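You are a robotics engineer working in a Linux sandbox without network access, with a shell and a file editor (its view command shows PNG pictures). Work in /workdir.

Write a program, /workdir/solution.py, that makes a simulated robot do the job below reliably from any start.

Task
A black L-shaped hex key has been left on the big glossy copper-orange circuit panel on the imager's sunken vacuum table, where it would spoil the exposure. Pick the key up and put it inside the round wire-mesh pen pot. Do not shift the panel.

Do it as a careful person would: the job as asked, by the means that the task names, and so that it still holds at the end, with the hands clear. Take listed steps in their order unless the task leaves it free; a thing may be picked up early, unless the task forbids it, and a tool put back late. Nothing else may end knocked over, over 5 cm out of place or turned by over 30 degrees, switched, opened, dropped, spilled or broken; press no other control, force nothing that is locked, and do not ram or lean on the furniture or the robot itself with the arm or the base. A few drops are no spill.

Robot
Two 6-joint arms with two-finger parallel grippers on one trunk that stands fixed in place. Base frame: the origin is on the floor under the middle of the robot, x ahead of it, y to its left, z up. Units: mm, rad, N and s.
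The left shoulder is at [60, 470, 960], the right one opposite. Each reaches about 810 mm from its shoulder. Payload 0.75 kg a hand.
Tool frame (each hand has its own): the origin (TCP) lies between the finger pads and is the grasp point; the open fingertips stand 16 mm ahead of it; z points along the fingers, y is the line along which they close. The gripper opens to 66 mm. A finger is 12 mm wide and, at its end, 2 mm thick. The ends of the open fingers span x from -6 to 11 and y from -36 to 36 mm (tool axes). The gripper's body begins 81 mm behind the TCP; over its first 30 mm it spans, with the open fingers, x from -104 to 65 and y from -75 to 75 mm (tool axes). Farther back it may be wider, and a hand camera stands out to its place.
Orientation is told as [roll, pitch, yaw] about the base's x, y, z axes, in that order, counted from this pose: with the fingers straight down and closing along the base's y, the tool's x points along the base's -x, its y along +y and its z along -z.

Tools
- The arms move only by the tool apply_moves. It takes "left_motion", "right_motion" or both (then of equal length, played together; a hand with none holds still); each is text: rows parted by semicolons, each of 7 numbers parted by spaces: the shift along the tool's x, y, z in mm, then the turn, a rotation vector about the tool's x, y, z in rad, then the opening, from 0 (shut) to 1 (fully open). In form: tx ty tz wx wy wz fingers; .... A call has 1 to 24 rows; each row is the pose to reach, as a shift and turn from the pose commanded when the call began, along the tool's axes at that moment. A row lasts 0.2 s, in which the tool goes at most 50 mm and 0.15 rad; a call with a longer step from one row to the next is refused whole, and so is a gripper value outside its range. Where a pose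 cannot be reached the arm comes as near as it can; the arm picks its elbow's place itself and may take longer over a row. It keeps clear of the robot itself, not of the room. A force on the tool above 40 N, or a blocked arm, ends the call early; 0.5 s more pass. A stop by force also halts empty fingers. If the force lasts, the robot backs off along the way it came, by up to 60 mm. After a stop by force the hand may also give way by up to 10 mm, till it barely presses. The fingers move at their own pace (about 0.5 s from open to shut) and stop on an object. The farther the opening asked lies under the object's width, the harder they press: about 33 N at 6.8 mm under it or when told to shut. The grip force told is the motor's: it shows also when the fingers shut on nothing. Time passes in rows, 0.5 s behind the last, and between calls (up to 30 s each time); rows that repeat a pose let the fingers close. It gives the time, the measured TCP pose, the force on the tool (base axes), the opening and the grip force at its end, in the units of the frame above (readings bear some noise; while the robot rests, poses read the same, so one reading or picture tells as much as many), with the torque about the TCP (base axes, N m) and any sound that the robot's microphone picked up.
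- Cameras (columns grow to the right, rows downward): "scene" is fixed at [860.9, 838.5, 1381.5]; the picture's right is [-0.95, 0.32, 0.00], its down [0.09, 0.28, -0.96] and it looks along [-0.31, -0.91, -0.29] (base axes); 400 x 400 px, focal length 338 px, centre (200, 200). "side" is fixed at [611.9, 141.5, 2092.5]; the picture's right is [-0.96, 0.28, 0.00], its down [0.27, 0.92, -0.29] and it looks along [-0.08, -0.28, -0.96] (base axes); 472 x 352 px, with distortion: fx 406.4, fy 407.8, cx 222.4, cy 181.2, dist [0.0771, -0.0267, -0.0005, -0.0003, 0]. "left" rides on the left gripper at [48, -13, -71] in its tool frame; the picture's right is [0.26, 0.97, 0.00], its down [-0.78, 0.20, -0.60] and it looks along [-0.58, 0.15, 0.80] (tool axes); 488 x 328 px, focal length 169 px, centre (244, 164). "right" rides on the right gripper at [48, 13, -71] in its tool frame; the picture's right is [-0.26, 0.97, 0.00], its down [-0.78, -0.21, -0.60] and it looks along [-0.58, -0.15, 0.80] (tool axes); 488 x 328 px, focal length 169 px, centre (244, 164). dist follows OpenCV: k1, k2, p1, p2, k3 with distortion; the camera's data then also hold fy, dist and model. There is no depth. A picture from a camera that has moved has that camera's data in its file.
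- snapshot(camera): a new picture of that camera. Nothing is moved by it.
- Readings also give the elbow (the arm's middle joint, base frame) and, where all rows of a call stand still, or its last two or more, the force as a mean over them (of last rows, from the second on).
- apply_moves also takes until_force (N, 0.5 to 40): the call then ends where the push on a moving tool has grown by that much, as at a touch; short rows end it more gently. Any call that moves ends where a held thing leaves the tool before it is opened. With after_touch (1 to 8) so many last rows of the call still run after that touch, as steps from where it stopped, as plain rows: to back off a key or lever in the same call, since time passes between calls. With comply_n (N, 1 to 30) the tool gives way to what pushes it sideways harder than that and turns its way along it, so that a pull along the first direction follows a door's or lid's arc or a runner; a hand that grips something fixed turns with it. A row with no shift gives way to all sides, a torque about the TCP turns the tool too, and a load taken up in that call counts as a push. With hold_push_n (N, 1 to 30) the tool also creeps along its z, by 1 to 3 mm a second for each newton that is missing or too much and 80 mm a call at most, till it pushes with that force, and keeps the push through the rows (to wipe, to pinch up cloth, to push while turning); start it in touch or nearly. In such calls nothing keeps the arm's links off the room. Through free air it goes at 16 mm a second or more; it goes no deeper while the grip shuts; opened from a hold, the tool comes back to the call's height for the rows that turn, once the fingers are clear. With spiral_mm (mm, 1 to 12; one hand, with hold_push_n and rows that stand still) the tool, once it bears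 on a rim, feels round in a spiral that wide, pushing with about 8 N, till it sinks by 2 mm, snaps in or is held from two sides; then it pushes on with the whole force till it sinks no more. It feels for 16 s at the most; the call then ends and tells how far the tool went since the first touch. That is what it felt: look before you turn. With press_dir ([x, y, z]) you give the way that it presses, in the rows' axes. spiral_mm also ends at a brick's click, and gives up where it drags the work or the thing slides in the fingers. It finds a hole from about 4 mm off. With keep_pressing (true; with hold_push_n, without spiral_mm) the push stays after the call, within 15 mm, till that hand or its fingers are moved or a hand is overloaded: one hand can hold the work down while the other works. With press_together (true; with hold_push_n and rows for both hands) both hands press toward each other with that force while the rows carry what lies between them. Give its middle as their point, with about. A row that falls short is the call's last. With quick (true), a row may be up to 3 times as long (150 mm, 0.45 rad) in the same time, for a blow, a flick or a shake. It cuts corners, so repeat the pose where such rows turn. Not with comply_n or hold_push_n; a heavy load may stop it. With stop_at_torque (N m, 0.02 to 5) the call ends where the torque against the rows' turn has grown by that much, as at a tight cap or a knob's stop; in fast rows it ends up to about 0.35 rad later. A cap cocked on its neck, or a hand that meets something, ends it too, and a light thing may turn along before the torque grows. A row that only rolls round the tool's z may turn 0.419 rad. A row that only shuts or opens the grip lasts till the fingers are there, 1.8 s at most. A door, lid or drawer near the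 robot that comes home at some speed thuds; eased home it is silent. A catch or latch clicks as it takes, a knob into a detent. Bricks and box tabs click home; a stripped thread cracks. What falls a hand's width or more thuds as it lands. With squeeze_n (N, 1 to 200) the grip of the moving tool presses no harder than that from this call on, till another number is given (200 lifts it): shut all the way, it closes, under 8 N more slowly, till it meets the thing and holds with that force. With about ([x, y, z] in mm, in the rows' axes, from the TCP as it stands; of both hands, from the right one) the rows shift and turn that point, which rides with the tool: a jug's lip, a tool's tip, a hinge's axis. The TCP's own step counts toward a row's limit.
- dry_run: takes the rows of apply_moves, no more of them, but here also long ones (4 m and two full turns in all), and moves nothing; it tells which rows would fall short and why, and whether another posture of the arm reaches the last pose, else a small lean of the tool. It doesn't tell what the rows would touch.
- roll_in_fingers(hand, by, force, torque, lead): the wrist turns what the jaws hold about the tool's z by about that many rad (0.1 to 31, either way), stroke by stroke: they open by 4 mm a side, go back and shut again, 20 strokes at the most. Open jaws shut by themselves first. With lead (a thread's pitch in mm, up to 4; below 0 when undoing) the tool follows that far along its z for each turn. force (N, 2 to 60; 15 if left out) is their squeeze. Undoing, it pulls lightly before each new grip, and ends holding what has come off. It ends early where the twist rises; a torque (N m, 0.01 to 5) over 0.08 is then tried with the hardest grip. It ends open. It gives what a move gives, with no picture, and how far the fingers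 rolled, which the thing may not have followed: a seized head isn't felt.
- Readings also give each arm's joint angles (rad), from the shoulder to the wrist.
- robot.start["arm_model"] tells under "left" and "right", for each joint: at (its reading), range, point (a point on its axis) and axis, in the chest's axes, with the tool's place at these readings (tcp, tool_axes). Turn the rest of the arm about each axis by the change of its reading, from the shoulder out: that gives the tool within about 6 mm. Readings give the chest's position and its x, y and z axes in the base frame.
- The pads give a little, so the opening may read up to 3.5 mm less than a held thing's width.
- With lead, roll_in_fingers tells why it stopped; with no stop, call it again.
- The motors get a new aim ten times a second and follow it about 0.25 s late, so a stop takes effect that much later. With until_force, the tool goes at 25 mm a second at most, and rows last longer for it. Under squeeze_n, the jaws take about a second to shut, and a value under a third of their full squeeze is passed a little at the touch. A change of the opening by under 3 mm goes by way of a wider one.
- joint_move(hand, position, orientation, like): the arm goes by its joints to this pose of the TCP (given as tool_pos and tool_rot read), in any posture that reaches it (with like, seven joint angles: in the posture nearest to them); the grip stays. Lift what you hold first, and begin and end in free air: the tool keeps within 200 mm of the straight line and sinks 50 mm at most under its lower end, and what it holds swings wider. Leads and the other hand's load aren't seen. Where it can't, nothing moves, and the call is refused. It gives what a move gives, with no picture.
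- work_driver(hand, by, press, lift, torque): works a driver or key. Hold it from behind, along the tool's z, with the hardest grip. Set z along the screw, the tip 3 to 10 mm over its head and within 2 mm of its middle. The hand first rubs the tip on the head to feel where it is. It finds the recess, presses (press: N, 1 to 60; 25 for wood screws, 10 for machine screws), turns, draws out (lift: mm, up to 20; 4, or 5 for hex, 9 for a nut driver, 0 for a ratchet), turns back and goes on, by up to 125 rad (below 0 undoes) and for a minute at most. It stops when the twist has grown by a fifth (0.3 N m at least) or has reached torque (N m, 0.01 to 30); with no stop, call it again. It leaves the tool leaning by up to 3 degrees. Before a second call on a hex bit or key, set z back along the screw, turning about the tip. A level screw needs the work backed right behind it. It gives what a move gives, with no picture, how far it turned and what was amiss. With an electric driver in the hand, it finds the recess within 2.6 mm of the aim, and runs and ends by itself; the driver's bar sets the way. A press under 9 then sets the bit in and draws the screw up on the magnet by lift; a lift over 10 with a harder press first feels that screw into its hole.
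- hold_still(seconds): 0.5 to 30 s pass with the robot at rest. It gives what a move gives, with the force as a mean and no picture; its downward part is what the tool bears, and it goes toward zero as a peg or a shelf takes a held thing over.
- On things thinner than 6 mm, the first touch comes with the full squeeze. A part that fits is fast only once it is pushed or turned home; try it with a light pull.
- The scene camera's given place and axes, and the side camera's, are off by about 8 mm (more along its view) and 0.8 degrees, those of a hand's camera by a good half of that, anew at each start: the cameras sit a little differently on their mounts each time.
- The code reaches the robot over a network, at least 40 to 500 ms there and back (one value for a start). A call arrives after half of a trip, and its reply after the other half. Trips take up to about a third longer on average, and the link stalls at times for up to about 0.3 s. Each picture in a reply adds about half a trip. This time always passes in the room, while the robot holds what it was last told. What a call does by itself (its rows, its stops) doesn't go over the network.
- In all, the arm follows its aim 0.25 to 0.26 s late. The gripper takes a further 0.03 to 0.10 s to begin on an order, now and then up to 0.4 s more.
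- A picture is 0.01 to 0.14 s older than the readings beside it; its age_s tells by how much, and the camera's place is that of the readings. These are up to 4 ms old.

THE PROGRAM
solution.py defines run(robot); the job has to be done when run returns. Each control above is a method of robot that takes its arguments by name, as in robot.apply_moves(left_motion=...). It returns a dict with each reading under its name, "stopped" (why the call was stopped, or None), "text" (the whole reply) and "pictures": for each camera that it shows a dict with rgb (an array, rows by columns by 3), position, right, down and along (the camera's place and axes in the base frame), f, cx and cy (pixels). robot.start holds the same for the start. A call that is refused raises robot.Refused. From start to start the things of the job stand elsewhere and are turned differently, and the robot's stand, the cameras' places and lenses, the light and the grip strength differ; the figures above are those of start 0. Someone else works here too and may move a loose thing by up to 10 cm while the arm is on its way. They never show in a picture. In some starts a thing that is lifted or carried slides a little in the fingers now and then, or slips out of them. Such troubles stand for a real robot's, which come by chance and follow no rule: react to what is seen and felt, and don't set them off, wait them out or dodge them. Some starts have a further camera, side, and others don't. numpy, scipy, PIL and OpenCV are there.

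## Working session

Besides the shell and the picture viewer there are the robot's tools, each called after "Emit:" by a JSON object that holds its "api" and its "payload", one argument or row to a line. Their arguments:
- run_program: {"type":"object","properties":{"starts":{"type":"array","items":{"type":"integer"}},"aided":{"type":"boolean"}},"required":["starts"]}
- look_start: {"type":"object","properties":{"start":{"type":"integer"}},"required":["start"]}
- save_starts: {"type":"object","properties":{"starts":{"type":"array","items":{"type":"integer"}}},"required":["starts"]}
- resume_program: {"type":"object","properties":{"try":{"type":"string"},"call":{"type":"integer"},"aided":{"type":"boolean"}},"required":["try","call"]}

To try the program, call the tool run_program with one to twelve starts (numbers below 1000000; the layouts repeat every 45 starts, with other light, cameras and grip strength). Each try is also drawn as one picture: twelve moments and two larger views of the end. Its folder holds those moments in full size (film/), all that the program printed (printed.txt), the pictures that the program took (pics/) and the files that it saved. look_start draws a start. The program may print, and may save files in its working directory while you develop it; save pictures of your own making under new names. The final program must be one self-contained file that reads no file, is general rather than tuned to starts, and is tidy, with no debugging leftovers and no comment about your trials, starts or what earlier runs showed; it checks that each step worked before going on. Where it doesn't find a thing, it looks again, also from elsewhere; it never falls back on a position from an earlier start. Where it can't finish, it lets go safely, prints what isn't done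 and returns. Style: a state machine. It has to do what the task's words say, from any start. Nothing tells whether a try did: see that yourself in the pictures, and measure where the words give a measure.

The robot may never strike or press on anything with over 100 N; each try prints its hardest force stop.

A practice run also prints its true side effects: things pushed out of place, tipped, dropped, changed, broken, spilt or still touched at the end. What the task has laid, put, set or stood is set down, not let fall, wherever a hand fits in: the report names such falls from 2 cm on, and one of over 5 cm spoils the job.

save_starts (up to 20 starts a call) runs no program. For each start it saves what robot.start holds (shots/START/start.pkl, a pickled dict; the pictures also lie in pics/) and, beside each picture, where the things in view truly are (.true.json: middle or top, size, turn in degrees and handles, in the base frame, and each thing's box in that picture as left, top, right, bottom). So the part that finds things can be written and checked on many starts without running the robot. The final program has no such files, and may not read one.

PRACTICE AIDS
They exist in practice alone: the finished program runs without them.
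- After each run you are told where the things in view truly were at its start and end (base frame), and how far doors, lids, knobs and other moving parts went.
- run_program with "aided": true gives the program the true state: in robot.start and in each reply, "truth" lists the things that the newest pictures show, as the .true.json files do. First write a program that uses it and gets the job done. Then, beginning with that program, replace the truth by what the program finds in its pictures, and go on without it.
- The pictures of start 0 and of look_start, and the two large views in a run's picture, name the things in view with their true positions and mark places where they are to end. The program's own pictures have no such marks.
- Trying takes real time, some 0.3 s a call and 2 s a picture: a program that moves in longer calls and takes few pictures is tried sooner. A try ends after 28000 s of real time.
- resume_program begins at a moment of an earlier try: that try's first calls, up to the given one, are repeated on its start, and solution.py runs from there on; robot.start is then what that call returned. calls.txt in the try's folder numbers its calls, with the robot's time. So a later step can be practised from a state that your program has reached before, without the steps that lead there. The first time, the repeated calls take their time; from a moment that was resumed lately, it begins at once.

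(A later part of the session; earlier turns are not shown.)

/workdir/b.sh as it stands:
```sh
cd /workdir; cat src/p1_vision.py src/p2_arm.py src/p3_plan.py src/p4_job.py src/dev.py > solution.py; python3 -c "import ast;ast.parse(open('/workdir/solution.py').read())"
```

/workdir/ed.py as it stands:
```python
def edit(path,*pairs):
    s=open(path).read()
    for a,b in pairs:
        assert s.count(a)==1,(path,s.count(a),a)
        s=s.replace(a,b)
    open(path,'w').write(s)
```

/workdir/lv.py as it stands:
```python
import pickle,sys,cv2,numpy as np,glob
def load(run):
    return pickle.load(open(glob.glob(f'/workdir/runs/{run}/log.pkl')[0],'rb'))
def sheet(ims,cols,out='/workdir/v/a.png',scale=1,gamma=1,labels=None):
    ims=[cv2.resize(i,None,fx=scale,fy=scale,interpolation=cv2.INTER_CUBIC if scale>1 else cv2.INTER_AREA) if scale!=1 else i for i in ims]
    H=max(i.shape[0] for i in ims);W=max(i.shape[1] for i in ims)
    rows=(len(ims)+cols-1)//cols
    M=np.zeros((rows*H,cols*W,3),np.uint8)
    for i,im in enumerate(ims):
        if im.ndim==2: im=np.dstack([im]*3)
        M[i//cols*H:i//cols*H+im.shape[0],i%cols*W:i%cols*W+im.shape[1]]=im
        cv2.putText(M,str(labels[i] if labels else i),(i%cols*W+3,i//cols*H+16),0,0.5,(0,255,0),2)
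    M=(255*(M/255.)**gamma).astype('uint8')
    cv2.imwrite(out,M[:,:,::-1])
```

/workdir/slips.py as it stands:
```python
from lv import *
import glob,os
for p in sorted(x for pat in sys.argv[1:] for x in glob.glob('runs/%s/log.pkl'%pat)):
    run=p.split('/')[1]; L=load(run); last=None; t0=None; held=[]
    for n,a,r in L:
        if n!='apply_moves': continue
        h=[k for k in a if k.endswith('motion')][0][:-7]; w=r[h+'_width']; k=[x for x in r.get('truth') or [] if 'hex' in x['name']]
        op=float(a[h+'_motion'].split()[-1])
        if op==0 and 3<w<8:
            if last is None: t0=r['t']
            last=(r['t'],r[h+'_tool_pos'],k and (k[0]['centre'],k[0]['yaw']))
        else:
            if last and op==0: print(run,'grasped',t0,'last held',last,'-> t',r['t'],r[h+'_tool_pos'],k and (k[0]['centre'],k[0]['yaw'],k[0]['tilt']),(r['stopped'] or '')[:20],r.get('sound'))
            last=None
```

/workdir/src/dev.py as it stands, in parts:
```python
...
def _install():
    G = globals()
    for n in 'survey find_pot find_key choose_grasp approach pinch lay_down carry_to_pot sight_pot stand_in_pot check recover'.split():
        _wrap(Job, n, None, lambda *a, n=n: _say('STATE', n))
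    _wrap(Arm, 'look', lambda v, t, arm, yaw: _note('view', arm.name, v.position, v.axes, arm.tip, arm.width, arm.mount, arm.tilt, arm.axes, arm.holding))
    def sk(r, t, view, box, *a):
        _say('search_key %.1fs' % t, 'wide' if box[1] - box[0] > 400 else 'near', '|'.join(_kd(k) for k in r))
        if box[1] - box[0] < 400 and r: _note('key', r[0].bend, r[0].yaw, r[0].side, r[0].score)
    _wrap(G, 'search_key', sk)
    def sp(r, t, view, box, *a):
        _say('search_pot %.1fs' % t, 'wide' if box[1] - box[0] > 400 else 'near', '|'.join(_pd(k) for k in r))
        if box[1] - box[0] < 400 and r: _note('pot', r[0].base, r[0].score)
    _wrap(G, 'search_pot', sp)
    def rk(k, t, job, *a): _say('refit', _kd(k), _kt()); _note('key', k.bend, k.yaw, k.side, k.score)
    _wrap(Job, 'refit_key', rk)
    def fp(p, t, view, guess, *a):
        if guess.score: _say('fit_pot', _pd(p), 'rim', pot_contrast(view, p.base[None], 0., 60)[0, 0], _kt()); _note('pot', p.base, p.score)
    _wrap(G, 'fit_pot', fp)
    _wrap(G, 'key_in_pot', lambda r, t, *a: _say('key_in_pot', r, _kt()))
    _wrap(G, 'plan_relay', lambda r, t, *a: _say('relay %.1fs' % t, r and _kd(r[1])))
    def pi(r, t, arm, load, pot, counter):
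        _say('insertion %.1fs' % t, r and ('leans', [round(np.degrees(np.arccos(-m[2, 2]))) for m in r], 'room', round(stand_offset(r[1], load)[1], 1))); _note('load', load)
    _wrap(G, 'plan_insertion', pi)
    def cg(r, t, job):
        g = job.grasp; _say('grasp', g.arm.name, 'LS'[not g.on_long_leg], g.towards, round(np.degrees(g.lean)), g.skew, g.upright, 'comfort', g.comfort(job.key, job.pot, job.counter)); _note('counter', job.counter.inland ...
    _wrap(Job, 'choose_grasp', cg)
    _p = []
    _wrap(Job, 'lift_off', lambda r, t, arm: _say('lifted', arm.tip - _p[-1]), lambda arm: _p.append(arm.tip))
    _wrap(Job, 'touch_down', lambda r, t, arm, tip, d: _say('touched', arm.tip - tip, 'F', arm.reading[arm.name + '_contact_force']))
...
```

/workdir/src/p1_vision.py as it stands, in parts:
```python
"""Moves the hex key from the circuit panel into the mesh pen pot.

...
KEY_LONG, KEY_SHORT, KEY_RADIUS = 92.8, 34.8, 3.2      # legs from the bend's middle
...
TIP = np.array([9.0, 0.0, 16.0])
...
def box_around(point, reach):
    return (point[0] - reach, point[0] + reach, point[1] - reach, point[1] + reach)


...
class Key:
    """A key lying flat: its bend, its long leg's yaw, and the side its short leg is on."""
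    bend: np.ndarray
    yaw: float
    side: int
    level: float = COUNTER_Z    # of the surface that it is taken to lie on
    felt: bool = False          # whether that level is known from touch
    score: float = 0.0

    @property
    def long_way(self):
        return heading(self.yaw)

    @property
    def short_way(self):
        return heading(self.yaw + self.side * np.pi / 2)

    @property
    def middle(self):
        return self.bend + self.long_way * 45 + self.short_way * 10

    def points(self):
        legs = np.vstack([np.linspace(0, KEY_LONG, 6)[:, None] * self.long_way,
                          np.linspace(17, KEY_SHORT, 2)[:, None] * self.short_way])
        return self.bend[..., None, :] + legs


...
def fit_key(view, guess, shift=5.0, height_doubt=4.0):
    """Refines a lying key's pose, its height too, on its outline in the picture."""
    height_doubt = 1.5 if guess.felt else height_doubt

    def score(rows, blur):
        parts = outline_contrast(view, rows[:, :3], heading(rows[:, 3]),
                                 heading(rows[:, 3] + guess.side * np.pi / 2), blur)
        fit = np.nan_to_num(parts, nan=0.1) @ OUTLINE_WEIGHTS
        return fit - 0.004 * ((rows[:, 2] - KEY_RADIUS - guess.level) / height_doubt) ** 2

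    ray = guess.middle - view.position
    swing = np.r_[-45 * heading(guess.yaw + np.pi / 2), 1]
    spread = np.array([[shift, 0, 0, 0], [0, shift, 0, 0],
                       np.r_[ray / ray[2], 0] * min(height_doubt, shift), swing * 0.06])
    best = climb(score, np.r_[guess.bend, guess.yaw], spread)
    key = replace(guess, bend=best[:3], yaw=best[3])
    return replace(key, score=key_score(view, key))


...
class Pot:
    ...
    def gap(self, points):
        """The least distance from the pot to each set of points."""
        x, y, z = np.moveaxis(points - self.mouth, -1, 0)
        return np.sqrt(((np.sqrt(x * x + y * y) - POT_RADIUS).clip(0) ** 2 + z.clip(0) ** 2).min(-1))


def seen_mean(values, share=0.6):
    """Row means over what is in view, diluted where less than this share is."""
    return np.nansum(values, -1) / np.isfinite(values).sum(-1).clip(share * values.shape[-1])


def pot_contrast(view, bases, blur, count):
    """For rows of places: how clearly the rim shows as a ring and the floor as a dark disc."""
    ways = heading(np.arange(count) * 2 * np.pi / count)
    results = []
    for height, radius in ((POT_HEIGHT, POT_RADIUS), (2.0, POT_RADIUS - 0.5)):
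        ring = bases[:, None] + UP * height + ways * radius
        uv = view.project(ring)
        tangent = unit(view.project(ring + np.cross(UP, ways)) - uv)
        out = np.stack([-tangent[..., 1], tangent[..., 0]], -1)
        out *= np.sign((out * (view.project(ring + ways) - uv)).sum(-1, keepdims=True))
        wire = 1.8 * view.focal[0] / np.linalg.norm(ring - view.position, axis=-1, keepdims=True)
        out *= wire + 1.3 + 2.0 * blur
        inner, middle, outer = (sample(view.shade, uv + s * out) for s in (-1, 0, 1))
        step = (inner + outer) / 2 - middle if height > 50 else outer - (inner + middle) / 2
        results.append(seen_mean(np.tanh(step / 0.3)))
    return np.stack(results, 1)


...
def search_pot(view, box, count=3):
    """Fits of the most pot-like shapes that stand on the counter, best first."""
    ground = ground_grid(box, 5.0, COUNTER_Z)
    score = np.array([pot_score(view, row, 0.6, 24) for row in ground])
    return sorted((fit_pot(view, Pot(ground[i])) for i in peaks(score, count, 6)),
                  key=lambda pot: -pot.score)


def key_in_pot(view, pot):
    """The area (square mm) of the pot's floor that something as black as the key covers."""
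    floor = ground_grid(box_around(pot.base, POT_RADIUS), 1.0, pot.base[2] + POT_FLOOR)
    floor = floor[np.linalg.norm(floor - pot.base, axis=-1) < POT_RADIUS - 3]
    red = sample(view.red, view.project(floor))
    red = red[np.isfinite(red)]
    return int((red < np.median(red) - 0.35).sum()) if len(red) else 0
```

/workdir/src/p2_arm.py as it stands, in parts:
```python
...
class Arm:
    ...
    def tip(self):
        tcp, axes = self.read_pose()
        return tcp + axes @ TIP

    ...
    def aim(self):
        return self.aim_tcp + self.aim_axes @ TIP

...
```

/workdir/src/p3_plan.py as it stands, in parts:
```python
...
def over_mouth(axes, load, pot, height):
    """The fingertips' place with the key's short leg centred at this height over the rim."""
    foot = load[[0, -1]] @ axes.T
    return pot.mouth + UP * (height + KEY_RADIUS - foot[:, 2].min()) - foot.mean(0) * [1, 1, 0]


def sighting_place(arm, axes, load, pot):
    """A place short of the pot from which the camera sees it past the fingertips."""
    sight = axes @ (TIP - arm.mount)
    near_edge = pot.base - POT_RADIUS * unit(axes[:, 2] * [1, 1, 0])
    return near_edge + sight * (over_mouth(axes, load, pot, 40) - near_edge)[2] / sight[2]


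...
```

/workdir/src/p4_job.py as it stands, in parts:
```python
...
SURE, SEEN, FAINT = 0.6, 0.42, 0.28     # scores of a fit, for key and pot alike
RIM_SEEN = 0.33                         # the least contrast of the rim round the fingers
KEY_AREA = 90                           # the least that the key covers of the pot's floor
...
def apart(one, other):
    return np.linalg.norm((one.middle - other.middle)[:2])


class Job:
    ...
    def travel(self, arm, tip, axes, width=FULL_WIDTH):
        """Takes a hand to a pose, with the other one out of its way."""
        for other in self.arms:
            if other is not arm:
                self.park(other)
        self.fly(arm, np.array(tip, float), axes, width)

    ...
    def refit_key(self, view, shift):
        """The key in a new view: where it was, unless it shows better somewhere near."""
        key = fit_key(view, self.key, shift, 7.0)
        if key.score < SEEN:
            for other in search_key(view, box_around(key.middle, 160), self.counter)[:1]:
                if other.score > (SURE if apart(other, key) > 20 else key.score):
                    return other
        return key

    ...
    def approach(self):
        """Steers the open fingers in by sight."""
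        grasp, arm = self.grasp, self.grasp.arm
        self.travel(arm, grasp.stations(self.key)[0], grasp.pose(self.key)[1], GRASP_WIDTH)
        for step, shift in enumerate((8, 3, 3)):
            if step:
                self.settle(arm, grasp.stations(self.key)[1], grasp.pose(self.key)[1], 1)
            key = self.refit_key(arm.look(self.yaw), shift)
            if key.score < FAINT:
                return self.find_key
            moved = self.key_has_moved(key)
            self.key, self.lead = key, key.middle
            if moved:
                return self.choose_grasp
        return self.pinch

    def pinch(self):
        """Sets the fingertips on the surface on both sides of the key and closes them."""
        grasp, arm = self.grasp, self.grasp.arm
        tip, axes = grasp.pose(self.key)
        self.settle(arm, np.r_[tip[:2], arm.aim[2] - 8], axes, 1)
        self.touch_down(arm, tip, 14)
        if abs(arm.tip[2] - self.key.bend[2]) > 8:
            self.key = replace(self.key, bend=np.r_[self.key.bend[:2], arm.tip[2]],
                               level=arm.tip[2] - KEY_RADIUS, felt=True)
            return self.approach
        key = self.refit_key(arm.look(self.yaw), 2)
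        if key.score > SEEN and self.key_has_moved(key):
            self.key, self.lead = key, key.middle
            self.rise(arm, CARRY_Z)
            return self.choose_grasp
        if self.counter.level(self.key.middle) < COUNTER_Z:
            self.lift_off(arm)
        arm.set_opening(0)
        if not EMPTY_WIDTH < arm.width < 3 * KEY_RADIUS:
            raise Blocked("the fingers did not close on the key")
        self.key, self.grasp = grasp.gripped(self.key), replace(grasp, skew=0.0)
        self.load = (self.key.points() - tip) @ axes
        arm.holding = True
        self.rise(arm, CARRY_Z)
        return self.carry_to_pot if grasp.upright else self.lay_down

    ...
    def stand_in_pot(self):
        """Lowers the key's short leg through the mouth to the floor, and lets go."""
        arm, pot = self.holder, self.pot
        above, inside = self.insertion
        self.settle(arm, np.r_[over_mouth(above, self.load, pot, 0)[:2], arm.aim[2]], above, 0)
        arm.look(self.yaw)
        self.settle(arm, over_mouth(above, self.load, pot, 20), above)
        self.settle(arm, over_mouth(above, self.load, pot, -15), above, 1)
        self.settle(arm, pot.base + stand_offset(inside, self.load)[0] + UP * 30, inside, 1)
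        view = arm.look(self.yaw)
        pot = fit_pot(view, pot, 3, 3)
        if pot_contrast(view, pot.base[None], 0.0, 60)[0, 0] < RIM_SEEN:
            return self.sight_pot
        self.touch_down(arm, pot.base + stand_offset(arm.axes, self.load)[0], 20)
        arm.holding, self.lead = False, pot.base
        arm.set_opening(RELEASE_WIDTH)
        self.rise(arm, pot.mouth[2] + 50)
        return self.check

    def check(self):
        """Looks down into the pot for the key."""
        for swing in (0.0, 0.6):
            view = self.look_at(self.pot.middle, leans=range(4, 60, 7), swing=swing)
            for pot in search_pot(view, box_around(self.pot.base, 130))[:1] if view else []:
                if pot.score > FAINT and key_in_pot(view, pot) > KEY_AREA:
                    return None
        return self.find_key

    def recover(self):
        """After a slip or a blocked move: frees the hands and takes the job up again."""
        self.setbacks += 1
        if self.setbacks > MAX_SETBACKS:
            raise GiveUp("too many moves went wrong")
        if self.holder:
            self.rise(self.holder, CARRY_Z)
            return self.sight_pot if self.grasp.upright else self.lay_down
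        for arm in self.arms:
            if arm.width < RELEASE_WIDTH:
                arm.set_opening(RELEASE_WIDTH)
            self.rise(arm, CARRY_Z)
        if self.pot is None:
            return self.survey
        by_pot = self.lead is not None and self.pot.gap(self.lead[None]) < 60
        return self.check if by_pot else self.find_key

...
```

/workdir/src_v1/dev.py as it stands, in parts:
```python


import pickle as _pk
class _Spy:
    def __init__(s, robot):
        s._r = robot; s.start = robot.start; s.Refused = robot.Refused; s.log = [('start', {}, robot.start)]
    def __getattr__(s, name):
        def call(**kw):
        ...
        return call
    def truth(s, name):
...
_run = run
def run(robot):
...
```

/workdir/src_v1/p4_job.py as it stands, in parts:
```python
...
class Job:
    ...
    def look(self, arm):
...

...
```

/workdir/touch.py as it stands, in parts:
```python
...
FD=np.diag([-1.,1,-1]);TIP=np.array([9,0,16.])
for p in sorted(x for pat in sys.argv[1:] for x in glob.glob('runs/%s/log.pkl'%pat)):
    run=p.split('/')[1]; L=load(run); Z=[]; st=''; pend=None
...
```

View /workdir/v/a.png

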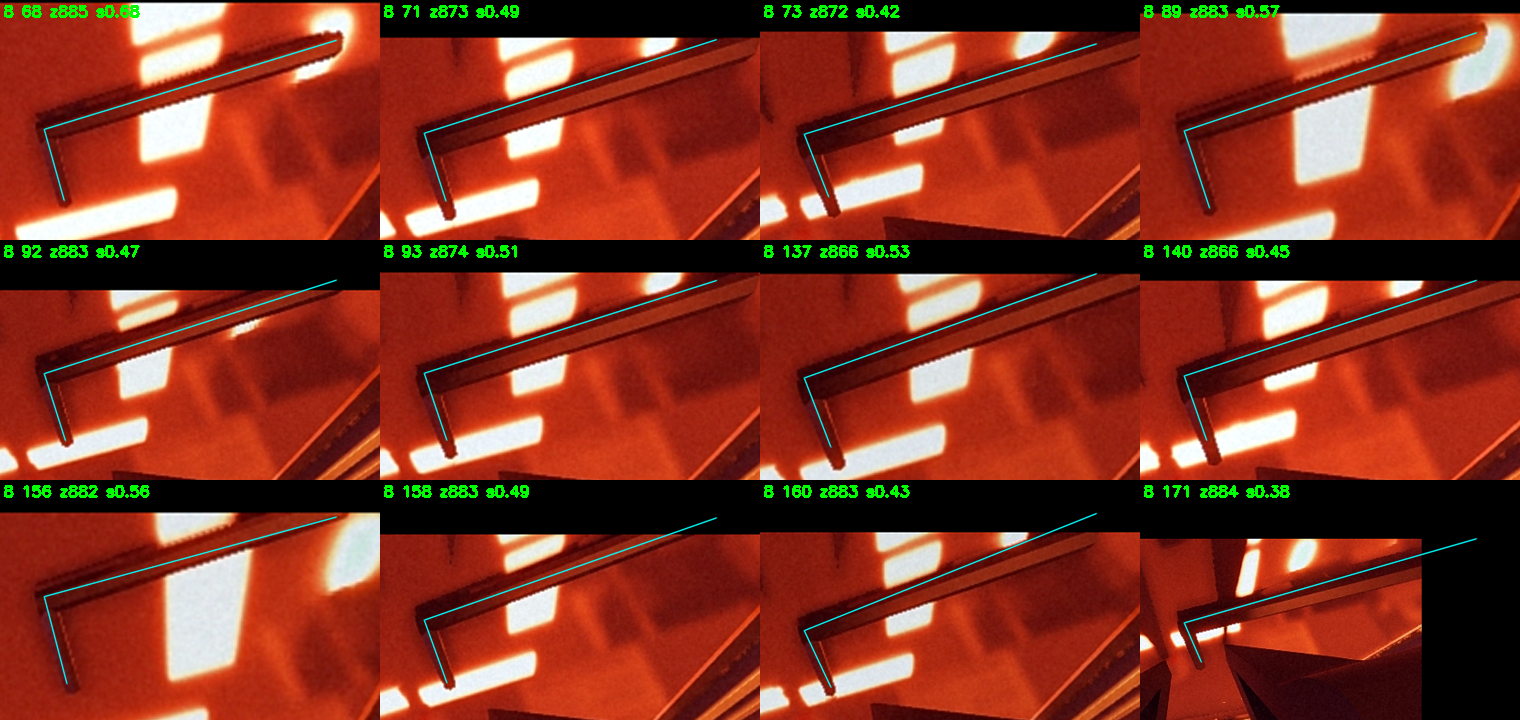

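```bash
cd /workdir && export OMP_NUM_THREADS=1 && python3 - <<'E'
from ed import edit
edit('src/p1_vision.py',
("    felt: bool = False          # whether that level is known from touch","    gauged: bool = False        # whether the hand that is to take it has measured that level"),
("1.5 if guess.felt else height_doubt","1.7 if guess.gauged else height_doubt"),
("def pot_contrast(view, bases, blur, count):","def pot_contrast(view, bases, blur, count, share=0.6):"),
("results.append(seen_mean(np.tanh(step / 0.3)))","results.append(seen_mean(np.tanh(step / 0.3), share))"),
)
s=open('src/p4_job.py').read()
a=s.index('    def check(self)'); b=s.index('    def recover')
s=s[:a]+'''    def check(self):
        """Looks down into the pot for the key."""
        arm, above = self.grasp.arm, self.insertion[0]
        over_pot = over_mouth(above, self.load, self.pot, 10)
        for place in (over_pot, (over_pot + sighting_place(arm, above, self.load, self.pot)) / 2):
            self.travel(arm, place, above)
            view = arm.look(self.yaw)
            for pot in search_pot(view, box_around(self.pot.base, 130))[:1]:
                if pot.score > FAINT and key_in_pot(view, pot) > KEY_AREA:
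                    return None
        return self.find_key

'''+s[b:]
open('src/p4_job.py','w').write(s)
edit('src/p4_job.py',
("RIM_SEEN = 0.33 ","RIM_SEEN = 0.4  "),
("pot_contrast(view, pot.base[None], 0.0, 60)[0, 0] < RIM_SEEN","pot_contrast(view, pot.base[None], 0.0, 60, 0.2)[0, 0] < RIM_SEEN"),
("level=arm.tip[2] - KEY_RADIUS, felt=True)","level=arm.tip[2] - KEY_RADIUS)"),
('''            self.key, self.lead = key, key.middle
            if moved:
                return self.choose_grasp
''','''            self.key, self.lead = key, key.middle
            if moved:
                return self.choose_grasp
            if not key.gauged:
                self.key = replace(key, level=key.bend[2] - KEY_RADIUS, gauged=True)
'''),
("                if other.score > (SURE if apart(other, key) > 20 else key.score):\n",
 "                if other.score > (SEEN if key.score < FAINT else 1) or (\n                        other.score > SURE and apart(other, key) > 20):\n"),
("by_pot = self.lead is not None and self.pot.gap(self.lead[None]) < 60","by_pot = self.insertion is not None and self.pot.gap(self.lead[None]) < 60"),
)
edit('src/p4_job.py',
('''                if other.score > (SEEN if key.score < FAINT else 1) or (
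                        other.score > SURE and apart(other, key) > 20):
''','''                lost, elsewhere = key.score < FAINT, apart(other, key) > 20
                if other.score > SEEN and lost and not elsewhere or other.score > SURE and elsewhere:
'''))
edit('src/dev.py',("0., 60)[0, 0]","0., 60, 0.2)[0, 0]"))
E
bash b.sh; cat > summ2.py <<'E'
from lv import *
import glob,re
for p in sorted(x for pat in sys.argv[1:] for x in glob.glob('runs/%s/log.pkl'%pat)):
    run=p.split('/')[1]; L=load(run); out=[]; st=''; t=0; mv={}; fmax=0
    for n,a,r in L:
        t=r.get('t',t)
        if r.get('stopped'): out.append('STOP(%s)'%r['stopped'][:60])
        for x in r.get('truth') or []:
            if x['name'] in('circuit panel','pen pot'): mv.setdefault(x['name'],[]).append(x['centre'][:2]+[x['yaw']])
        if n=='note' and a[0]=='say':
            s=a[1]
            if s.startswith('STATE'):
                st=s[6:]
                if st in('find_key','find_pot','recover'): out.append(st.upper()[:6]+'@%.0f'%t)
            elif s.startswith('grasp'): out.append('|'+' '.join(s.split()[1:6])[:1]+''.join(' '+w for w in s.split()[2:6])+' c'+s.split()[-1])
            elif s.startswith('refit'): out.append(re.search(r's(-?\d\.\d+)',s).group(1).replace('0.','.'))
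            elif s.startswith('touched'): out.append('T'+re.sub(r' +',',',s[8:s.index(']')+1].replace('[ ','[')))
            elif s.startswith('lifted'): out.append('L'+re.sub(r' +',',',s[7:].replace('[ ','[')))
            elif s.startswith('EXC') or s.startswith('CRASH'): out.append(s[:90] if s[0]=='E' else s)
            elif s.startswith('fit_pot'): out.append('rim'+s.split('rim ')[1].split()[0])
            elif s.startswith('key_in_pot'): out.append('area'+s.split()[1])
            elif s.startswith('search_pot') and 'near' in s: m=re.search(r'\] s(-?\d\.\d+)',s); out.append('P'+(m.group(1) if m else '-'))
    print(run,'%.0fs'%t,' '.join(out),{k[:3]:(np.array(v[-1])-v[0]).tolist() for k,v in mv.items() if v[-1]!=v[0]})
E
```

```text
(no output)
```

Emit:
{"api": "run_program", "payload": {
  "starts": [10,11,13,14,15,16,17,18,19,20],
  "aided": true
}}

```text
start 10: the program ran to its end; ended at 348 s after 210 calls; force stops 0; side effects: none; picture: runs/012_start10/film.png
truly, at the start (base frame, mm): large hex key middle [647.0, -180.0, 878.0], turned -90.0 degrees; pen pot middle [629.0, 181.0, 949.0], turned -68.0 degrees; circuit panel middle [791.0, -310.0, 874.0], turned -90.0 degrees
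truly, at the end (base frame, mm): large hex key middle [614.0, 182.0, 948.0], turned -50.0 degrees; pen pot middle [628.0, 181.0, 949.0], turned -69.0 degrees; circuit panel middle [791.0, -310.0, 874.0], turned -90.0 degrees; cordless mouse middle [498.0, -770.0, 920.0], turned -96.0 degrees
truly, parts that move: vacuum table slides from 0 (shut) to 760 (open) mm: 0 at the start, 0 to 0 on the way, 0 at the end
The hex key stands in the pen pot.

start 11: the program ran to its end; ended at 221 s after 149 calls; force stops 0; side effects: none; picture: runs/012_start11/film.png
truly, at the start (base frame, mm): large hex key middle [497.0, -214.0, 878.0], turned -90.0 degrees; pen pot middle [340.0, 215.0, 949.0], turned -96.0 degrees; circuit panel middle [641.0, -344.0, 874.0], turned -90.0 degrees
truly, at the end (base frame, mm): large hex key middle [349.0, 211.0, 948.0], turned 179.0 degrees; pen pot middle [340.0, 215.0, 949.0], turned -96.0 degrees; circuit panel middle [641.0, -344.0, 874.0], turned -90.0 degrees; cordless mouse middle [348.0, -770.0, 920.0], turned -96.0 degrees; hard mouse mat middle [355.0, -797.0, 901.0], turned -89.0 degrees
truly, parts that move: vacuum switch turns from 0 (shut) to 90 (open) degrees: 0 at the start, 0 to 0 on the way, 0 at the end; vacuum table slides from 0 (shut) to 760 (open) mm: 0 at the start, 0 to 0 on the way, 0 at the end
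The hex key stands in the pen pot.

start 13: the program ran to its end; ended at 201 s after 136 calls; force stops 0; side effects: none; picture: runs/012_start13/film.png
truly, at the start (base frame, mm): large hex key middle [603.0, -130.0, 878.0], turned -91.0 degrees; pen pot middle [575.0, 139.0, 949.0], turned 61.0 degrees; circuit panel middle [745.0, -260.0, 874.0], turned -90.0 degrees
truly, at the end (base frame, mm): large hex key middle [572.0, 120.0, 952.0], turned -161.0 degrees; pen pot middle [574.0, 139.0, 949.0], turned 61.0 degrees; circuit panel middle [745.0, -260.0, 874.0], turned -90.0 degrees; cordless mouse middle [448.0, -770.0, 920.0], turned -96.0 degrees
truly, parts that move: vacuum switch turns from 0 (shut) to 90 (open) degrees: 0 at the start, 0 to 0 on the way, 0 at the end; vacuum table slides from 0 (shut) to 760 (open) mm: 0 at the start, 0 to 0 on the way, 0 at the end
The hex key stands in the pen pot.

start 14: the program ran to its end; ended at 211 s after 156 calls; force stops 0; side effects: none; picture: runs/012_start14/film.png
truly, at the start (base frame, mm): large hex key middle [597.0, -196.0, 878.0], turned -90.0 degrees; pen pot middle [447.0, 128.0, 949.0], turned 45.0 degrees; circuit panel middle [741.0, -326.0, 874.0], turned -90.0 degrees; panel cleaner switch middle [-81.0, 630.0, 1008.0], turned to 0.0 degrees (shut 0.0, open 60.0)
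truly, at the end (base frame, mm): large hex key middle [434.0, 114.0, 952.0], turned 47.0 degrees; pen pot middle [447.0, 128.0, 949.0], turned 45.0 degrees; circuit panel middle [741.0, -326.0, 874.0], turned -90.0 degrees; cordless mouse middle [448.0, -770.0, 920.0], turned -96.0 degrees
truly, parts that move: panel cleaner switch turns from 0 (shut) to 60 (open) degrees: 0 at the start, 0 to 0 on the way, 0 at the end; vacuum table slides from 0 (shut) to 760 (open) mm: 0 at the start, 0 to 0 on the way, 0 at the end; vacuum switch turns from 0 (shut) to 90 (open) degrees: 0 at the start, 0 to 0 on the way, 0 at the end
The hex key stands in the pen pot.

start 15: the program ran to its end; ended at 295 s after 220 calls; force stops 0; side effects: none; picture: runs/012_start15/film.png
truly, at the start (base frame, mm): large hex key middle [603.0, -130.0, 878.0], turned -91.0 degrees; pen pot middle [552.0, 178.0, 949.0], turned -103.0 degrees; circuit panel middle [745.0, -260.0, 874.0], turned -90.0 degrees; cordless mouse middle [448.0, -770.0, 920.0], turned -96.0 degrees; vacuum switch middle [350.0, -720.0, 801.0], turned to 0.0 degrees (shut 0.0, open 90.0); hard mouse mat middle [456.0, -797.0, 901.0], turned -89.0 degrees
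truly, at the end (base frame, mm): large hex key middle [564.0, 174.0, 952.0], turned 133.0 degrees; pen pot middle [552.0, 178.0, 949.0], turned -103.0 degrees; circuit panel middle [745.0, -260.0, 874.0], turned -90.0 degrees; cordless mouse middle [448.0, -770.0, 920.0], turned -96.0 degrees
truly, parts that move: vacuum switch turns from 0 (shut) to 90 (open) degrees: 0 at the start, 0 to 0 on the way, 0 at the end; vacuum table slides from 0 (shut) to 760 (open) mm: 0 at the start, 0 to 0 on the way, 0 at the end
The hex key stands in the pen pot.

start 16: the program ran to its end; ended at 236 s after 142 calls; force stops 0; side effects: none; picture: runs/012_start16/film.png
truly, at the start (base frame, mm): large hex key middle [680.0, -130.0, 877.0], turned -90.0 degrees; pen pot middle [575.0, 175.0, 949.0], turned -48.0 degrees; circuit panel middle [824.0, -260.0, 873.0], turned -90.0 degrees; cordless mouse middle [448.0, -770.0, 920.0], turned -96.0 degrees; vacuum switch middle [350.0, -720.0, 801.0], turned to 0.0 degrees (shut 0.0, open 90.0); hard mouse mat middle [456.0, -797.0, 901.0], turned -89.0 degrees
truly, at the end (base frame, mm): large hex key middle [589.0, 163.0, 951.0], turned 168.0 degrees; pen pot middle [575.0, 175.0, 949.0], turned -48.0 degrees; circuit panel middle [824.0, -260.0, 873.0], turned -90.0 degrees; cordless mouse middle [448.0, -770.0, 920.0], turned -96.0 degrees; hard mouse mat middle [456.0, -797.0, 901.0], turned -89.0 degrees
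truly, parts that move: vacuum switch turns from 0 (shut) to 90 (open) degrees: 0 at the start, 0 to 0 on the way, 0 at the end; vacuum table slides from 0 (shut) to 760 (open) mm: 0 at the start, 0 to 0 on the way, 0 at the end
The hex key stands in the pen pot.

start 17: the program ran to its end; ended at 358 s after 236 calls; force stops 0; side effects: none; picture: runs/012_start17/film.png
truly, at the start (base frame, mm): large hex key middle [647.0, -147.0, 878.0], turned -90.0 degrees; pen pot middle [478.0, 312.0, 949.0], turned -166.0 degrees; circuit panel middle [791.0, -277.0, 874.0], turned -90.0 degrees; cordless mouse middle [498.0, -720.0, 920.0], turned -96.0 degrees; vacuum switch middle [400.0, -670.0, 801.0], turned to 0.0 degrees (shut 0.0, open 90.0); hard mouse mat middle [506.0, -747.0, 901.0], turned -89.0 degrees
truly, at the end (base frame, mm): large hex key middle [483.0, 304.0, 945.0], turned -161.0 degrees; pen pot middle [478.0, 308.0, 949.0], turned -167.0 degrees; circuit panel middle [791.0, -277.0, 874.0], turned -90.0 degrees; cordless mouse middle [498.0, -720.0, 920.0], turned -96.0 degrees; vacuum switch middle [400.0, -670.0, 801.0], turned to 0.0 degrees (shut 0.0, open 90.0); hard mouse mat middle [506.0, -747.0, 901.0], turned -89.0 degrees
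truly, parts that move: vacuum switch turns from 0 (shut) to 90 (open) degrees: 0 at the start, 0 to 0 on the way, 0 at the end; panel cleaner switch turns from 0 (shut) to 60 (open) degrees: 0 at the start, 0 to 0 on the way, 0 at the end; vacuum table slides from 0 (shut) to 760 (open) mm: 0 at the start, 0 to 0 on the way, 0 at the end
The hex key stands in the pen pot.

start 18: the program ran to its end; ended at 179 s after 128 calls; force stops 0; side effects: none; picture: runs/012_start18/film.png
truly, at the start (base frame, mm): large hex key middle [597.0, -193.0, 878.0], turned -90.0 degrees; pen pot middle [415.0, 89.0, 949.0], turned -122.0 degrees; circuit panel middle [741.0, -323.0, 874.0], turned -90.0 degrees; cordless mouse middle [448.0, -770.0, 920.0], turned -96.0 degrees; hard mouse mat middle [455.0, -797.0, 901.0], turned -89.0 degrees; vacuum switch middle [350.0, -720.0, 801.0], turned to 0.0 degrees (shut 0.0, open 90.0); imager start button middle [353.0, -820.0, 800.0], slid to -0.0 (shut 0.0, open 4.0); panel cleaner switch middle [-81.0, 630.0, 1008.0], turned to 0.0 degrees (shut 0.0, open 60.0)
truly, at the end (base frame, mm): large hex key middle [400.0, 76.0, 952.0], turned 76.0 degrees; pen pot middle [412.0, 94.0, 949.0], turned -123.0 degrees; circuit panel middle [741.0, -323.0, 874.0], turned -90.0 degrees; cordless mouse middle [448.0, -770.0, 920.0], turned -96.0 degrees
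truly, parts that move: vacuum switch turns from 0 (shut) to 90 (open) degrees: 0 at the start, 0 to 0 on the way, 0 at the end; imager start button slides from 0 (shut) to 4 (open) mm: -0 at the start, -0 to -0 on the way, -0 at the end; panel cleaner switch turns from 0 (shut) to 60 (open) degrees: 0 at the start, 0 to 0 on the way, 0 at the end; vacuum table slides from 0 (shut) to 760 (open) mm: 0 at the start, 0 to 0 on the way, 0 at the end
The hex key stands in the pen pot.

start 19: the program ran to its end; ended at 171 s after 123 calls; force stops 0; side effects: none; picture: runs/012_start19/film.png
truly, at the start (base frame, mm): large hex key middle [675.0, -130.0, 877.0], turned -90.0 degrees; pen pot middle [412.0, 160.0, 949.0], turned -37.0 degrees; circuit panel middle [819.0, -260.0, 873.0], turned -90.0 degrees; cordless mouse middle [448.0, -770.0, 920.0], turned -96.0 degrees; vacuum switch middle [350.0, -720.0, 801.0], turned to 0.0 degrees (shut 0.0, open 90.0); hard mouse mat middle [456.0, -797.0, 901.0], turned -89.0 degrees
truly, at the end (base frame, mm): large hex key middle [394.0, 150.0, 952.0], turned 37.0 degrees; pen pot middle [411.0, 163.0, 949.0], turned -36.0 degrees; circuit panel middle [819.0, -260.0, 873.0], turned -90.0 degrees; cordless mouse middle [448.0, -770.0, 920.0], turned -96.0 degrees; hard mouse mat middle [456.0, -797.0, 901.0], turned -89.0 degrees
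truly, parts that move: vacuum switch turns from 0 (shut) to 90 (open) degrees: 0 at the start, 0 to 0 on the way, 0 at the end; vacuum table slides from 0 (shut) to 760 (open) mm: 0 at the start, 0 to 0 on the way, 0 at the end
The hex key stands in the pen pot.

start 20: the program ran to its end; ended at 183 s after 121 calls; force stops 0; side effects: none; picture: runs/012_start20/film.png
truly, at the start (base frame, mm): large hex key middle [601.0, -80.0, 878.0], turned -90.0 degrees; pen pot middle [602.0, 217.0, 949.0], turned -65.0 degrees; circuit panel middle [745.0, -210.0, 874.0], turned -90.0 degrees; cordless mouse middle [448.0, -720.0, 920.0], turned -96.0 degrees; hard mouse mat middle [456.0, -747.0, 901.0], turned -89.0 degrees; vacuum switch middle [350.0, -670.0, 801.0], turned to 0.0 degrees (shut 0.0, open 90.0)
truly, at the end (base frame, mm): large hex key middle [621.0, 210.0, 952.0], turned -144.0 degrees; pen pot middle [600.0, 217.0, 949.0], turned -65.0 degrees; circuit panel middle [745.0, -210.0, 874.0], turned -90.0 degrees; cordless mouse middle [448.0, -720.0, 920.0], turned -96.0 degrees; hard mouse mat middle [456.0, -747.0, 901.0], turned -89.0 degrees; vacuum switch middle [350.0, -670.0, 801.0], turned to 0.0 degrees (shut 0.0, open 90.0)
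truly, parts that move: vacuum switch turns from 0 (shut) to 90 (open) degrees: 0 at the start, 0 to 0 on the way, 0 at the end; vacuum table slides from 0 (shut) to 760 (open) mm: 0 at the start, 0 to 0 on the way, 0 at the end
The hex key stands in the pen pot.
```

```bash
cd /workdir && python3 summ2.py '012*'; python3 slips.py '012*'
```

```text
012_start10 348s FIND_P@16 P0.83 FIND_K@29 |r S 1 28 0 c0.35 .62 .04 FIND_K@72 |r S 1 22 0 c0.92 .66 .65 .64 T[-0.5,-1.5,1.3] .51 L[-0.8,-0.8,1.4] STOP(stopped in row 9 (right hand): the held thing left the tool;) EXC pinch Slipped() RECOVE@119 FIND_K@124 |r S 1 22 0 c0.77 .68 .54 .55 T[-1.,-1.1,6.2] .43 L[-1.1,-0.2,1.5] EXC pinch Blocked('the fingers did not close on the key') RECOVE@170 FIND_K@176 |r S 1 22 0 c0.79 .66 .57 .55 T[0.5,-0.8,-1.2] .38 L[-0.8,-0.9,2.4] T[0.1,-0.,1.3] .91 |l L -1 45 0 c0.91 .93 .84 .83 T[-0.8,-1.2,3.5] .66 P0.71 rim0.9 T[1.3,-0.1,1.9] P0.73 area553 {'pen': [-1.0, 0.0, -1.0]}
012_start11 221s FIND_P@15 P0.59 P0.65 FIND_K@32 |r L 1 19 0 c1.0 .71 .71 .16 FIND_K@70 |r S 1 19 0 c1.0 .46 .53 .54 T[-0.8,-0.2,-0.4] .41 L[-2.5,-0.9,1.3] T[0.1,-1.1,-0.6] .91 |l L -1 45 0 c1.0 .93 .86 .86 T[0.4,-2.2,4.,] .63 P0.51 rim0.91 T[1.2,3.6,0.,] P0.53 area294 {}
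012_start13 201s FIND_P@13 P0.74 FIND_K@24 |r L 1 37 -0.2 c0.96 .78 .65 .65 T[0.3,1.4,2.6] .55 L[-1.3,-1.1,1.9] T[-1.3,0.1,2.7] .92 |l L -1 45 0 c1.0 .90 -.08 FIND_K@121 |l L -1 50 0 c0.61 .91 .79 .77 T[-1.9,-0.8,3.8] .45 P0.62 rim0.84 T[1.5,-0.4,4.3] P0.68 area353 {'pen': [-1.0, 0.0, 0.0]}
012_start14 211s FIND_P@14 P0.74 FIND_K@25 |r L 1 37 0 c0.5 .80 .75 .75 T[0.5,1.1,5.7] .69 L[-0.8,-1.2,2.8] EXC pinch Blocked('the fingers did not close on the key') RECOVE@78 FIND_K@83 |r L 1 37 0 c0.71 .80 .76 .77 T[1.9,1.4,-0.7] .60 L[-2.2,-1.5,1.1] T[-0.,0.2,-3.6] .91 |l L -1 45 0 c0.96 .95 .83 .83 T[0.6,-1.,1.9] .63 P0.73 rim0.88 T[1.,-0.7,4.6] P0.64 area328 {}
012_start15 295s FIND_P@10 P0.67 FIND_K@20 |r L 1 52 0 c0.62 .83 .76 .75 T[1.2,1.8,1.,] .57 L[-1.9,-0.7,1.9] T[0.3,0.1,-6.8] .95 |l L -1 45 0 c1.0 .95 .89 .87 T[-0.,-0.3,0.3] .61 STOP(stopped in row 11 (left hand): the held thing left the tool;) EXC carry_to_pot Slipped() RECOVE@192 FIND_K@193 |l L -1 45 0.15 c0.56 .95 .85 .85 T[0.3,-1.1,1.9] .63 STOP(stopped in row 11 (left hand): the held thing left the tool;) EXC carry_to_pot Slipped() RECOVE@225 FIND_K@226 |l L -1 45 0 c0.17 .88 .87 .86 T[-1.1,1.7,2.1] .61 P0.71 rim0.84 T[-1.4,0.1,10.4] P0.62 area332 {}
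012_start16 236s FIND_P@13 P0.76 FIND_K@26 |r S 1 40 0.2 c0.4 .63 |r S 1 40 0.2 c0.25 .59 .55 .64 T[3.3,1.1,6.1] .44 L[-0.2,-0.9,2.,] T[0.9,1.7,-0.1] .66 |l L -1 45 0 c1.0 .94 .75 |l L -1 45 0 c1.0 .94 .84 .86 T[0.8,-0.1,2.1] .47 P0.59 rim0.93 T[-2.1,-0.7,7.5] P0.46 area459 {}
012_start17 358s FIND_P@12 P0.90 FIND_K@24 |r S 1 34 0 c0.63 .65 .75 |r S 1 22 0 c0.4 .59 .56 .52 T[2.1,-0.3,-7.2] .55 .61 .38 T[2.9,-0.,3.1] .32 L[-2.6,-1.2,3.3] T[0.7,0.2,5.9] .87 |l L -1 45 0 c0.73 .89 .83 .82 T[-0.2,0.,1.7] .53 STOP(stopped in row 11 (left hand): the held thing left the tool;) EXC carry_to_pot Slipped() RECOVE@202 FIND_K@203 |r L 1 19 0 c1.0 .91 .91 .91 T[2.3,1.7,3.1] .89 T[0.5,1.5,-0.8] .92 |l L -1 45 0 c1.0 .94 .86 .79 T[0.3,-0.2,2.1] .59 P0.75 rim0.9 T[2.5,2.6,-3.3] P0.75 area642 {'pen': [0.0, -4.0, -1.0]}
012_start18 179s FIND_P@13 P0.54 P0.61 FIND_K@28 |r L 1 25 0 c0.44 .78 .73 .72 T[0.9,0.6,1.,] .54 L[-0.7,-0.4,3.8] T[1.6,0.9,0.4] .92 |l L -1 45 0 c0.45 .93 .85 .77 T[0.8,-2.,4.4] .64 P0.51 rim0.69 T[-0.7,-1.3,6.8] P0.49 area345 {'pen': [-3.0, 5.0, -1.0]}
012_start19 171s FIND_P@10 P0.86 FIND_K@22 |r S 1 40 0.2 c0.26 .57 .59 .59 T[0.6,-0.5,6.9] .50 L[-0.4,0.8,3.,] T[0.8,1.3,0.4] .63 |l L -1 45 0 c0.81 .92 .81 .84 T[-0.2,-1.2,4.5] .52 P0.71 rim0.89 T[-0.4,0.1,5.1] P0.78 area303 {'pen': [-1.0, 3.0, 1.0]}
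012_start20 183s FIND_P@10 P0.62 FIND_K@20 |r S 1 31 0 c0.59 .61 .39 .57 T[1.7,0.4,3.7] .30 L[-1.,-1.1,2.8] EXC lay_down Slipped() RECOVE@84 FIND_K@86 |l L -1 45 0 c1.0 .90 .20 FIND_K@105 |l L -1 45 0 c1.0 .91 .85 .85 T[-0.1,-0.2,5.1] .53 P0.51 rim0.92 T[1.1,0.3,2.4] P0.58 area321 {'pen': [-2.0, 0.0, 0.0]}
012_start10 grasped 116.2 last held (116.2, [597.3, -206.5, 895.8], ([588.0, -161.0, 878.0], -83.0)) -> t 119.3 [596.3, -207.7, 946.4] ([586.0, -146.0, 878.0], -75.0, 0) stopped in row 9 (ri None
012_start15 grasped 185.8 last held (188.8, [397.4, 0.1, 956.6], ([416.0, -39.0, 947.0], -91.0)) -> t 191.6 [408.5, 56.8, 990.1] ([424.0, 8.0, 903.0], -97.0, 0) stopped in row 11 (l None
012_start15 grasped 219.3 last held (222.3, [407.0, 46.7, 955.5], ([427.0, 11.0, 946.0], -88.0)) -> t 225.1 [411.6, 66.4, 985.8] ([427.0, 95.0, 903.0], -55.0, 180) stopped in row 11 (l None
012_start17 grasped 195.0 last held (198.6, [414.7, -85.4, 954.1], ([435.0, -120.0, 939.0], -90.0)) -> t 201.7 [425.3, 24.1, 989.4] ([442.0, -53.0, 903.0], -94.0, 0) stopped in row 11 (l None
012_start20 grasped 77.6 last held (80.8, [592.0, -127.4, 956.6], ([589.0, -90.0, 933.0], -90.0)) -> t 84.3 [390.5, -128.2, 974.6] ([443.0, -97.0, 903.0], -84.0, 0)  None
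```

```bash
cd /workdir && cat > touch.py <<'E'
from lv import *
import glob
from scipy.spatial.transform import Rotation as Ro
np.set_printoptions(precision=1,suppress=True,linewidth=200)
FD=np.diag([-1.,1,-1]);TIP=np.array([9,0,16.])
def pose(r,h): return np.array(r[h+'_tool_pos']),Ro.from_euler('xyz',r[h+'_tool_rot']).as_matrix()@FD
def seqs(pats):
  for p in sorted(x for pat in pats for x in glob.glob('runs/%s/log.pkl'%pat)):
    run=p.split('/')[1]; L=load(run); Z=[]; st=''; aim={h:pose(L[0][2],h) for h in('left','right')}
    for n,a,r in L:
        if n=='apply_moves':
            h=[k for k in a if k.endswith('motion')][0][:-7]; row=np.array(a[h+'_motion'].split(';')[-1].split(),float); P,R=aim[h]
            aim[h]=pose(r,h) if r['stopped'] else (P+R@row[:3],R@Ro.from_rotvec(row[3:6]).as_matrix())
            P,R=pose(r,h); tip=P+R@TIP; at=aim[h][0]+aim[h][1]@TIP
            Z.append((tip[2],tip[2]-at[2],r[h+'_contact_force'][2],at[2]))
        if n=='note' and a[0]=='say':
            if a[1].startswith('STATE'): st=a[1][6:]
            if a[1].startswith('touched'):
                k=len(Z)-2
                while abs(Z[k-1][3]-Z[k][3]-2.5)<0.1: k-=1
                yield run,h,st,np.array(Z[k:-1]),a[1].split(' F')[0][8:]
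if __name__=='__main__':
    free=[]
    for run,h,st,Z,T in seqs(sys.argv[1:]):
        if st=='pinch' and h=='right': print(run[9:],' '.join('%.1f/%.0f/%.0f'%(z-Z[-1,0],l,f) for z,l,f,_ in Z[-8:]),T)
        for a,b in zip(Z[:-1],Z[1:]):
            if b[0]>Z[-1,0]+1.5: free.append((h=='left',st=='stand_in_pot',a[0]-b[0],b[1],b[2]))
    F=np.array(free)
    for hh in(0,1):
        for s in(0,1):
            f=F[(F[:,0]==hh)&(F[:,1]==s)]
            if len(f): print(hh,s,len(f),np.percentile(f[:,2:],[0,5,50,95,100],axis=0).T.tolist().__repr__()[:0],np.percentile(f[:,2:],[0,5,50,95,100],axis=0).T)
E
python3 touch.py '012*'
```

```text
10 15.0/5/6 10.5/3/6 4.3/-0/6 3.7/1/5 2.2/2/5 0.3/3/6 0.0/5/6 [-0.5 -1.5  1.3]
10 15.4/10/7 10.0/7/6 6.0/6/5 3.0/5/5 0.7/6/6 0.4/8/5 0.0/10/5 [-1.  -1.1  6.2]
10 9.4/6/6 7.2/6/6 5.9/7/6 5.1/9/4 3.1/10/4 2.3/11/7 0.2/12/8 0.0/14/13 [ 0.5 -0.8 -1.2]
11 12.7/5/6 10.3/5/6 7.8/5/6 5.9/6/6 3.5/6/5 0.9/6/7 0.0/7/10 0.0/10/11 [-0.8 -0.2 -0.4]
13 13.4/4/5 10.5/3/5 5.9/1/3 3.3/1/5 3.1/4/5 1.4/4/5 0.1/6/8 0.0/8/9 [0.3 1.4 2.6]
14 11.2/5/6 5.5/2/4 1.2/0/5 0.4/2/6 0.0/4/5 [0.5 1.1 5.7]
14 12.6/2/6 7.5/-0/5 5.6/0/5 4.1/1/5 3.6/3/5 1.8/4/5 0.3/5/7 0.0/7/10 [ 1.9  1.4 -0.7]
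15 13.1/2/6 9.0/1/5 6.9/1/4 5.2/2/4 3.4/3/5 1.2/3/5 0.3/4/6 0.0/7/7 [1.2 1.8 1. ]
16 7.8/2/6 0.4/-3/5 0.5/-1/5 -0.0/1/11 -0.0/4/10 0.0/7/10 [3.3 1.1 6.1]
17 10.0/0/2 7.8/1/5 6.7/2/6 2.9/1/7 1.9/2/6 0.8/4/7 0.0/5/9 0.0/8/14 [ 2.1 -0.3 -7.2]
17 12.6/4/7 6.2/-0/7 2.0/-2/6 0.3/-1/5 0.1/1/8 0.0/4/11 0.0/6/13 [ 2.9 -0.   3.1]
17 8.2/-1/6 3.5/-3/6 1.3/-3/7 0.8/-1/6 -0.1/1/15 -0.1/3/16 0.0/6/18 [2.3 1.7 3.1]
18 8.4/-3/5 6.0/-2/3 4.2/-2/6 0.1/-3/5 0.1/-1/7 -0.1/1/13 0.0/4/15 [0.9 0.6 1. ]
19 6.1/1/5 1.8/-1/6 0.5/0/6 0.0/2/4 0.0/5/5 [ 0.6 -0.5  6.9]
20 10.5/2/6 4.6/-1/5 1.4/-2/5 0.1/-1/5 0.1/2/8 0.0/4/10 [1.7 0.4 3.7]
0 0 108  [[ 0.2  0.7  2.5  5.6  8. ]
 [-2.9 -1.8  3.3  9.2 11.2]
 [ 2.5  4.4  5.8  7.1 14.3]]
1 0 53  [[ 0.4  0.6  2.6  4.6  6.4]
 [-3.  -1.8  5.9 12.1 12.3]
 [ 3.8  4.7  5.7  6.4  6.8]]
1 1 31  [[ 0.5  0.7  2.1  5.4  6. ]
 [-1.9 -0.6  2.9 10.  10.6]
 [ 4.4  5.   6.4 11.1 11.8]]
```

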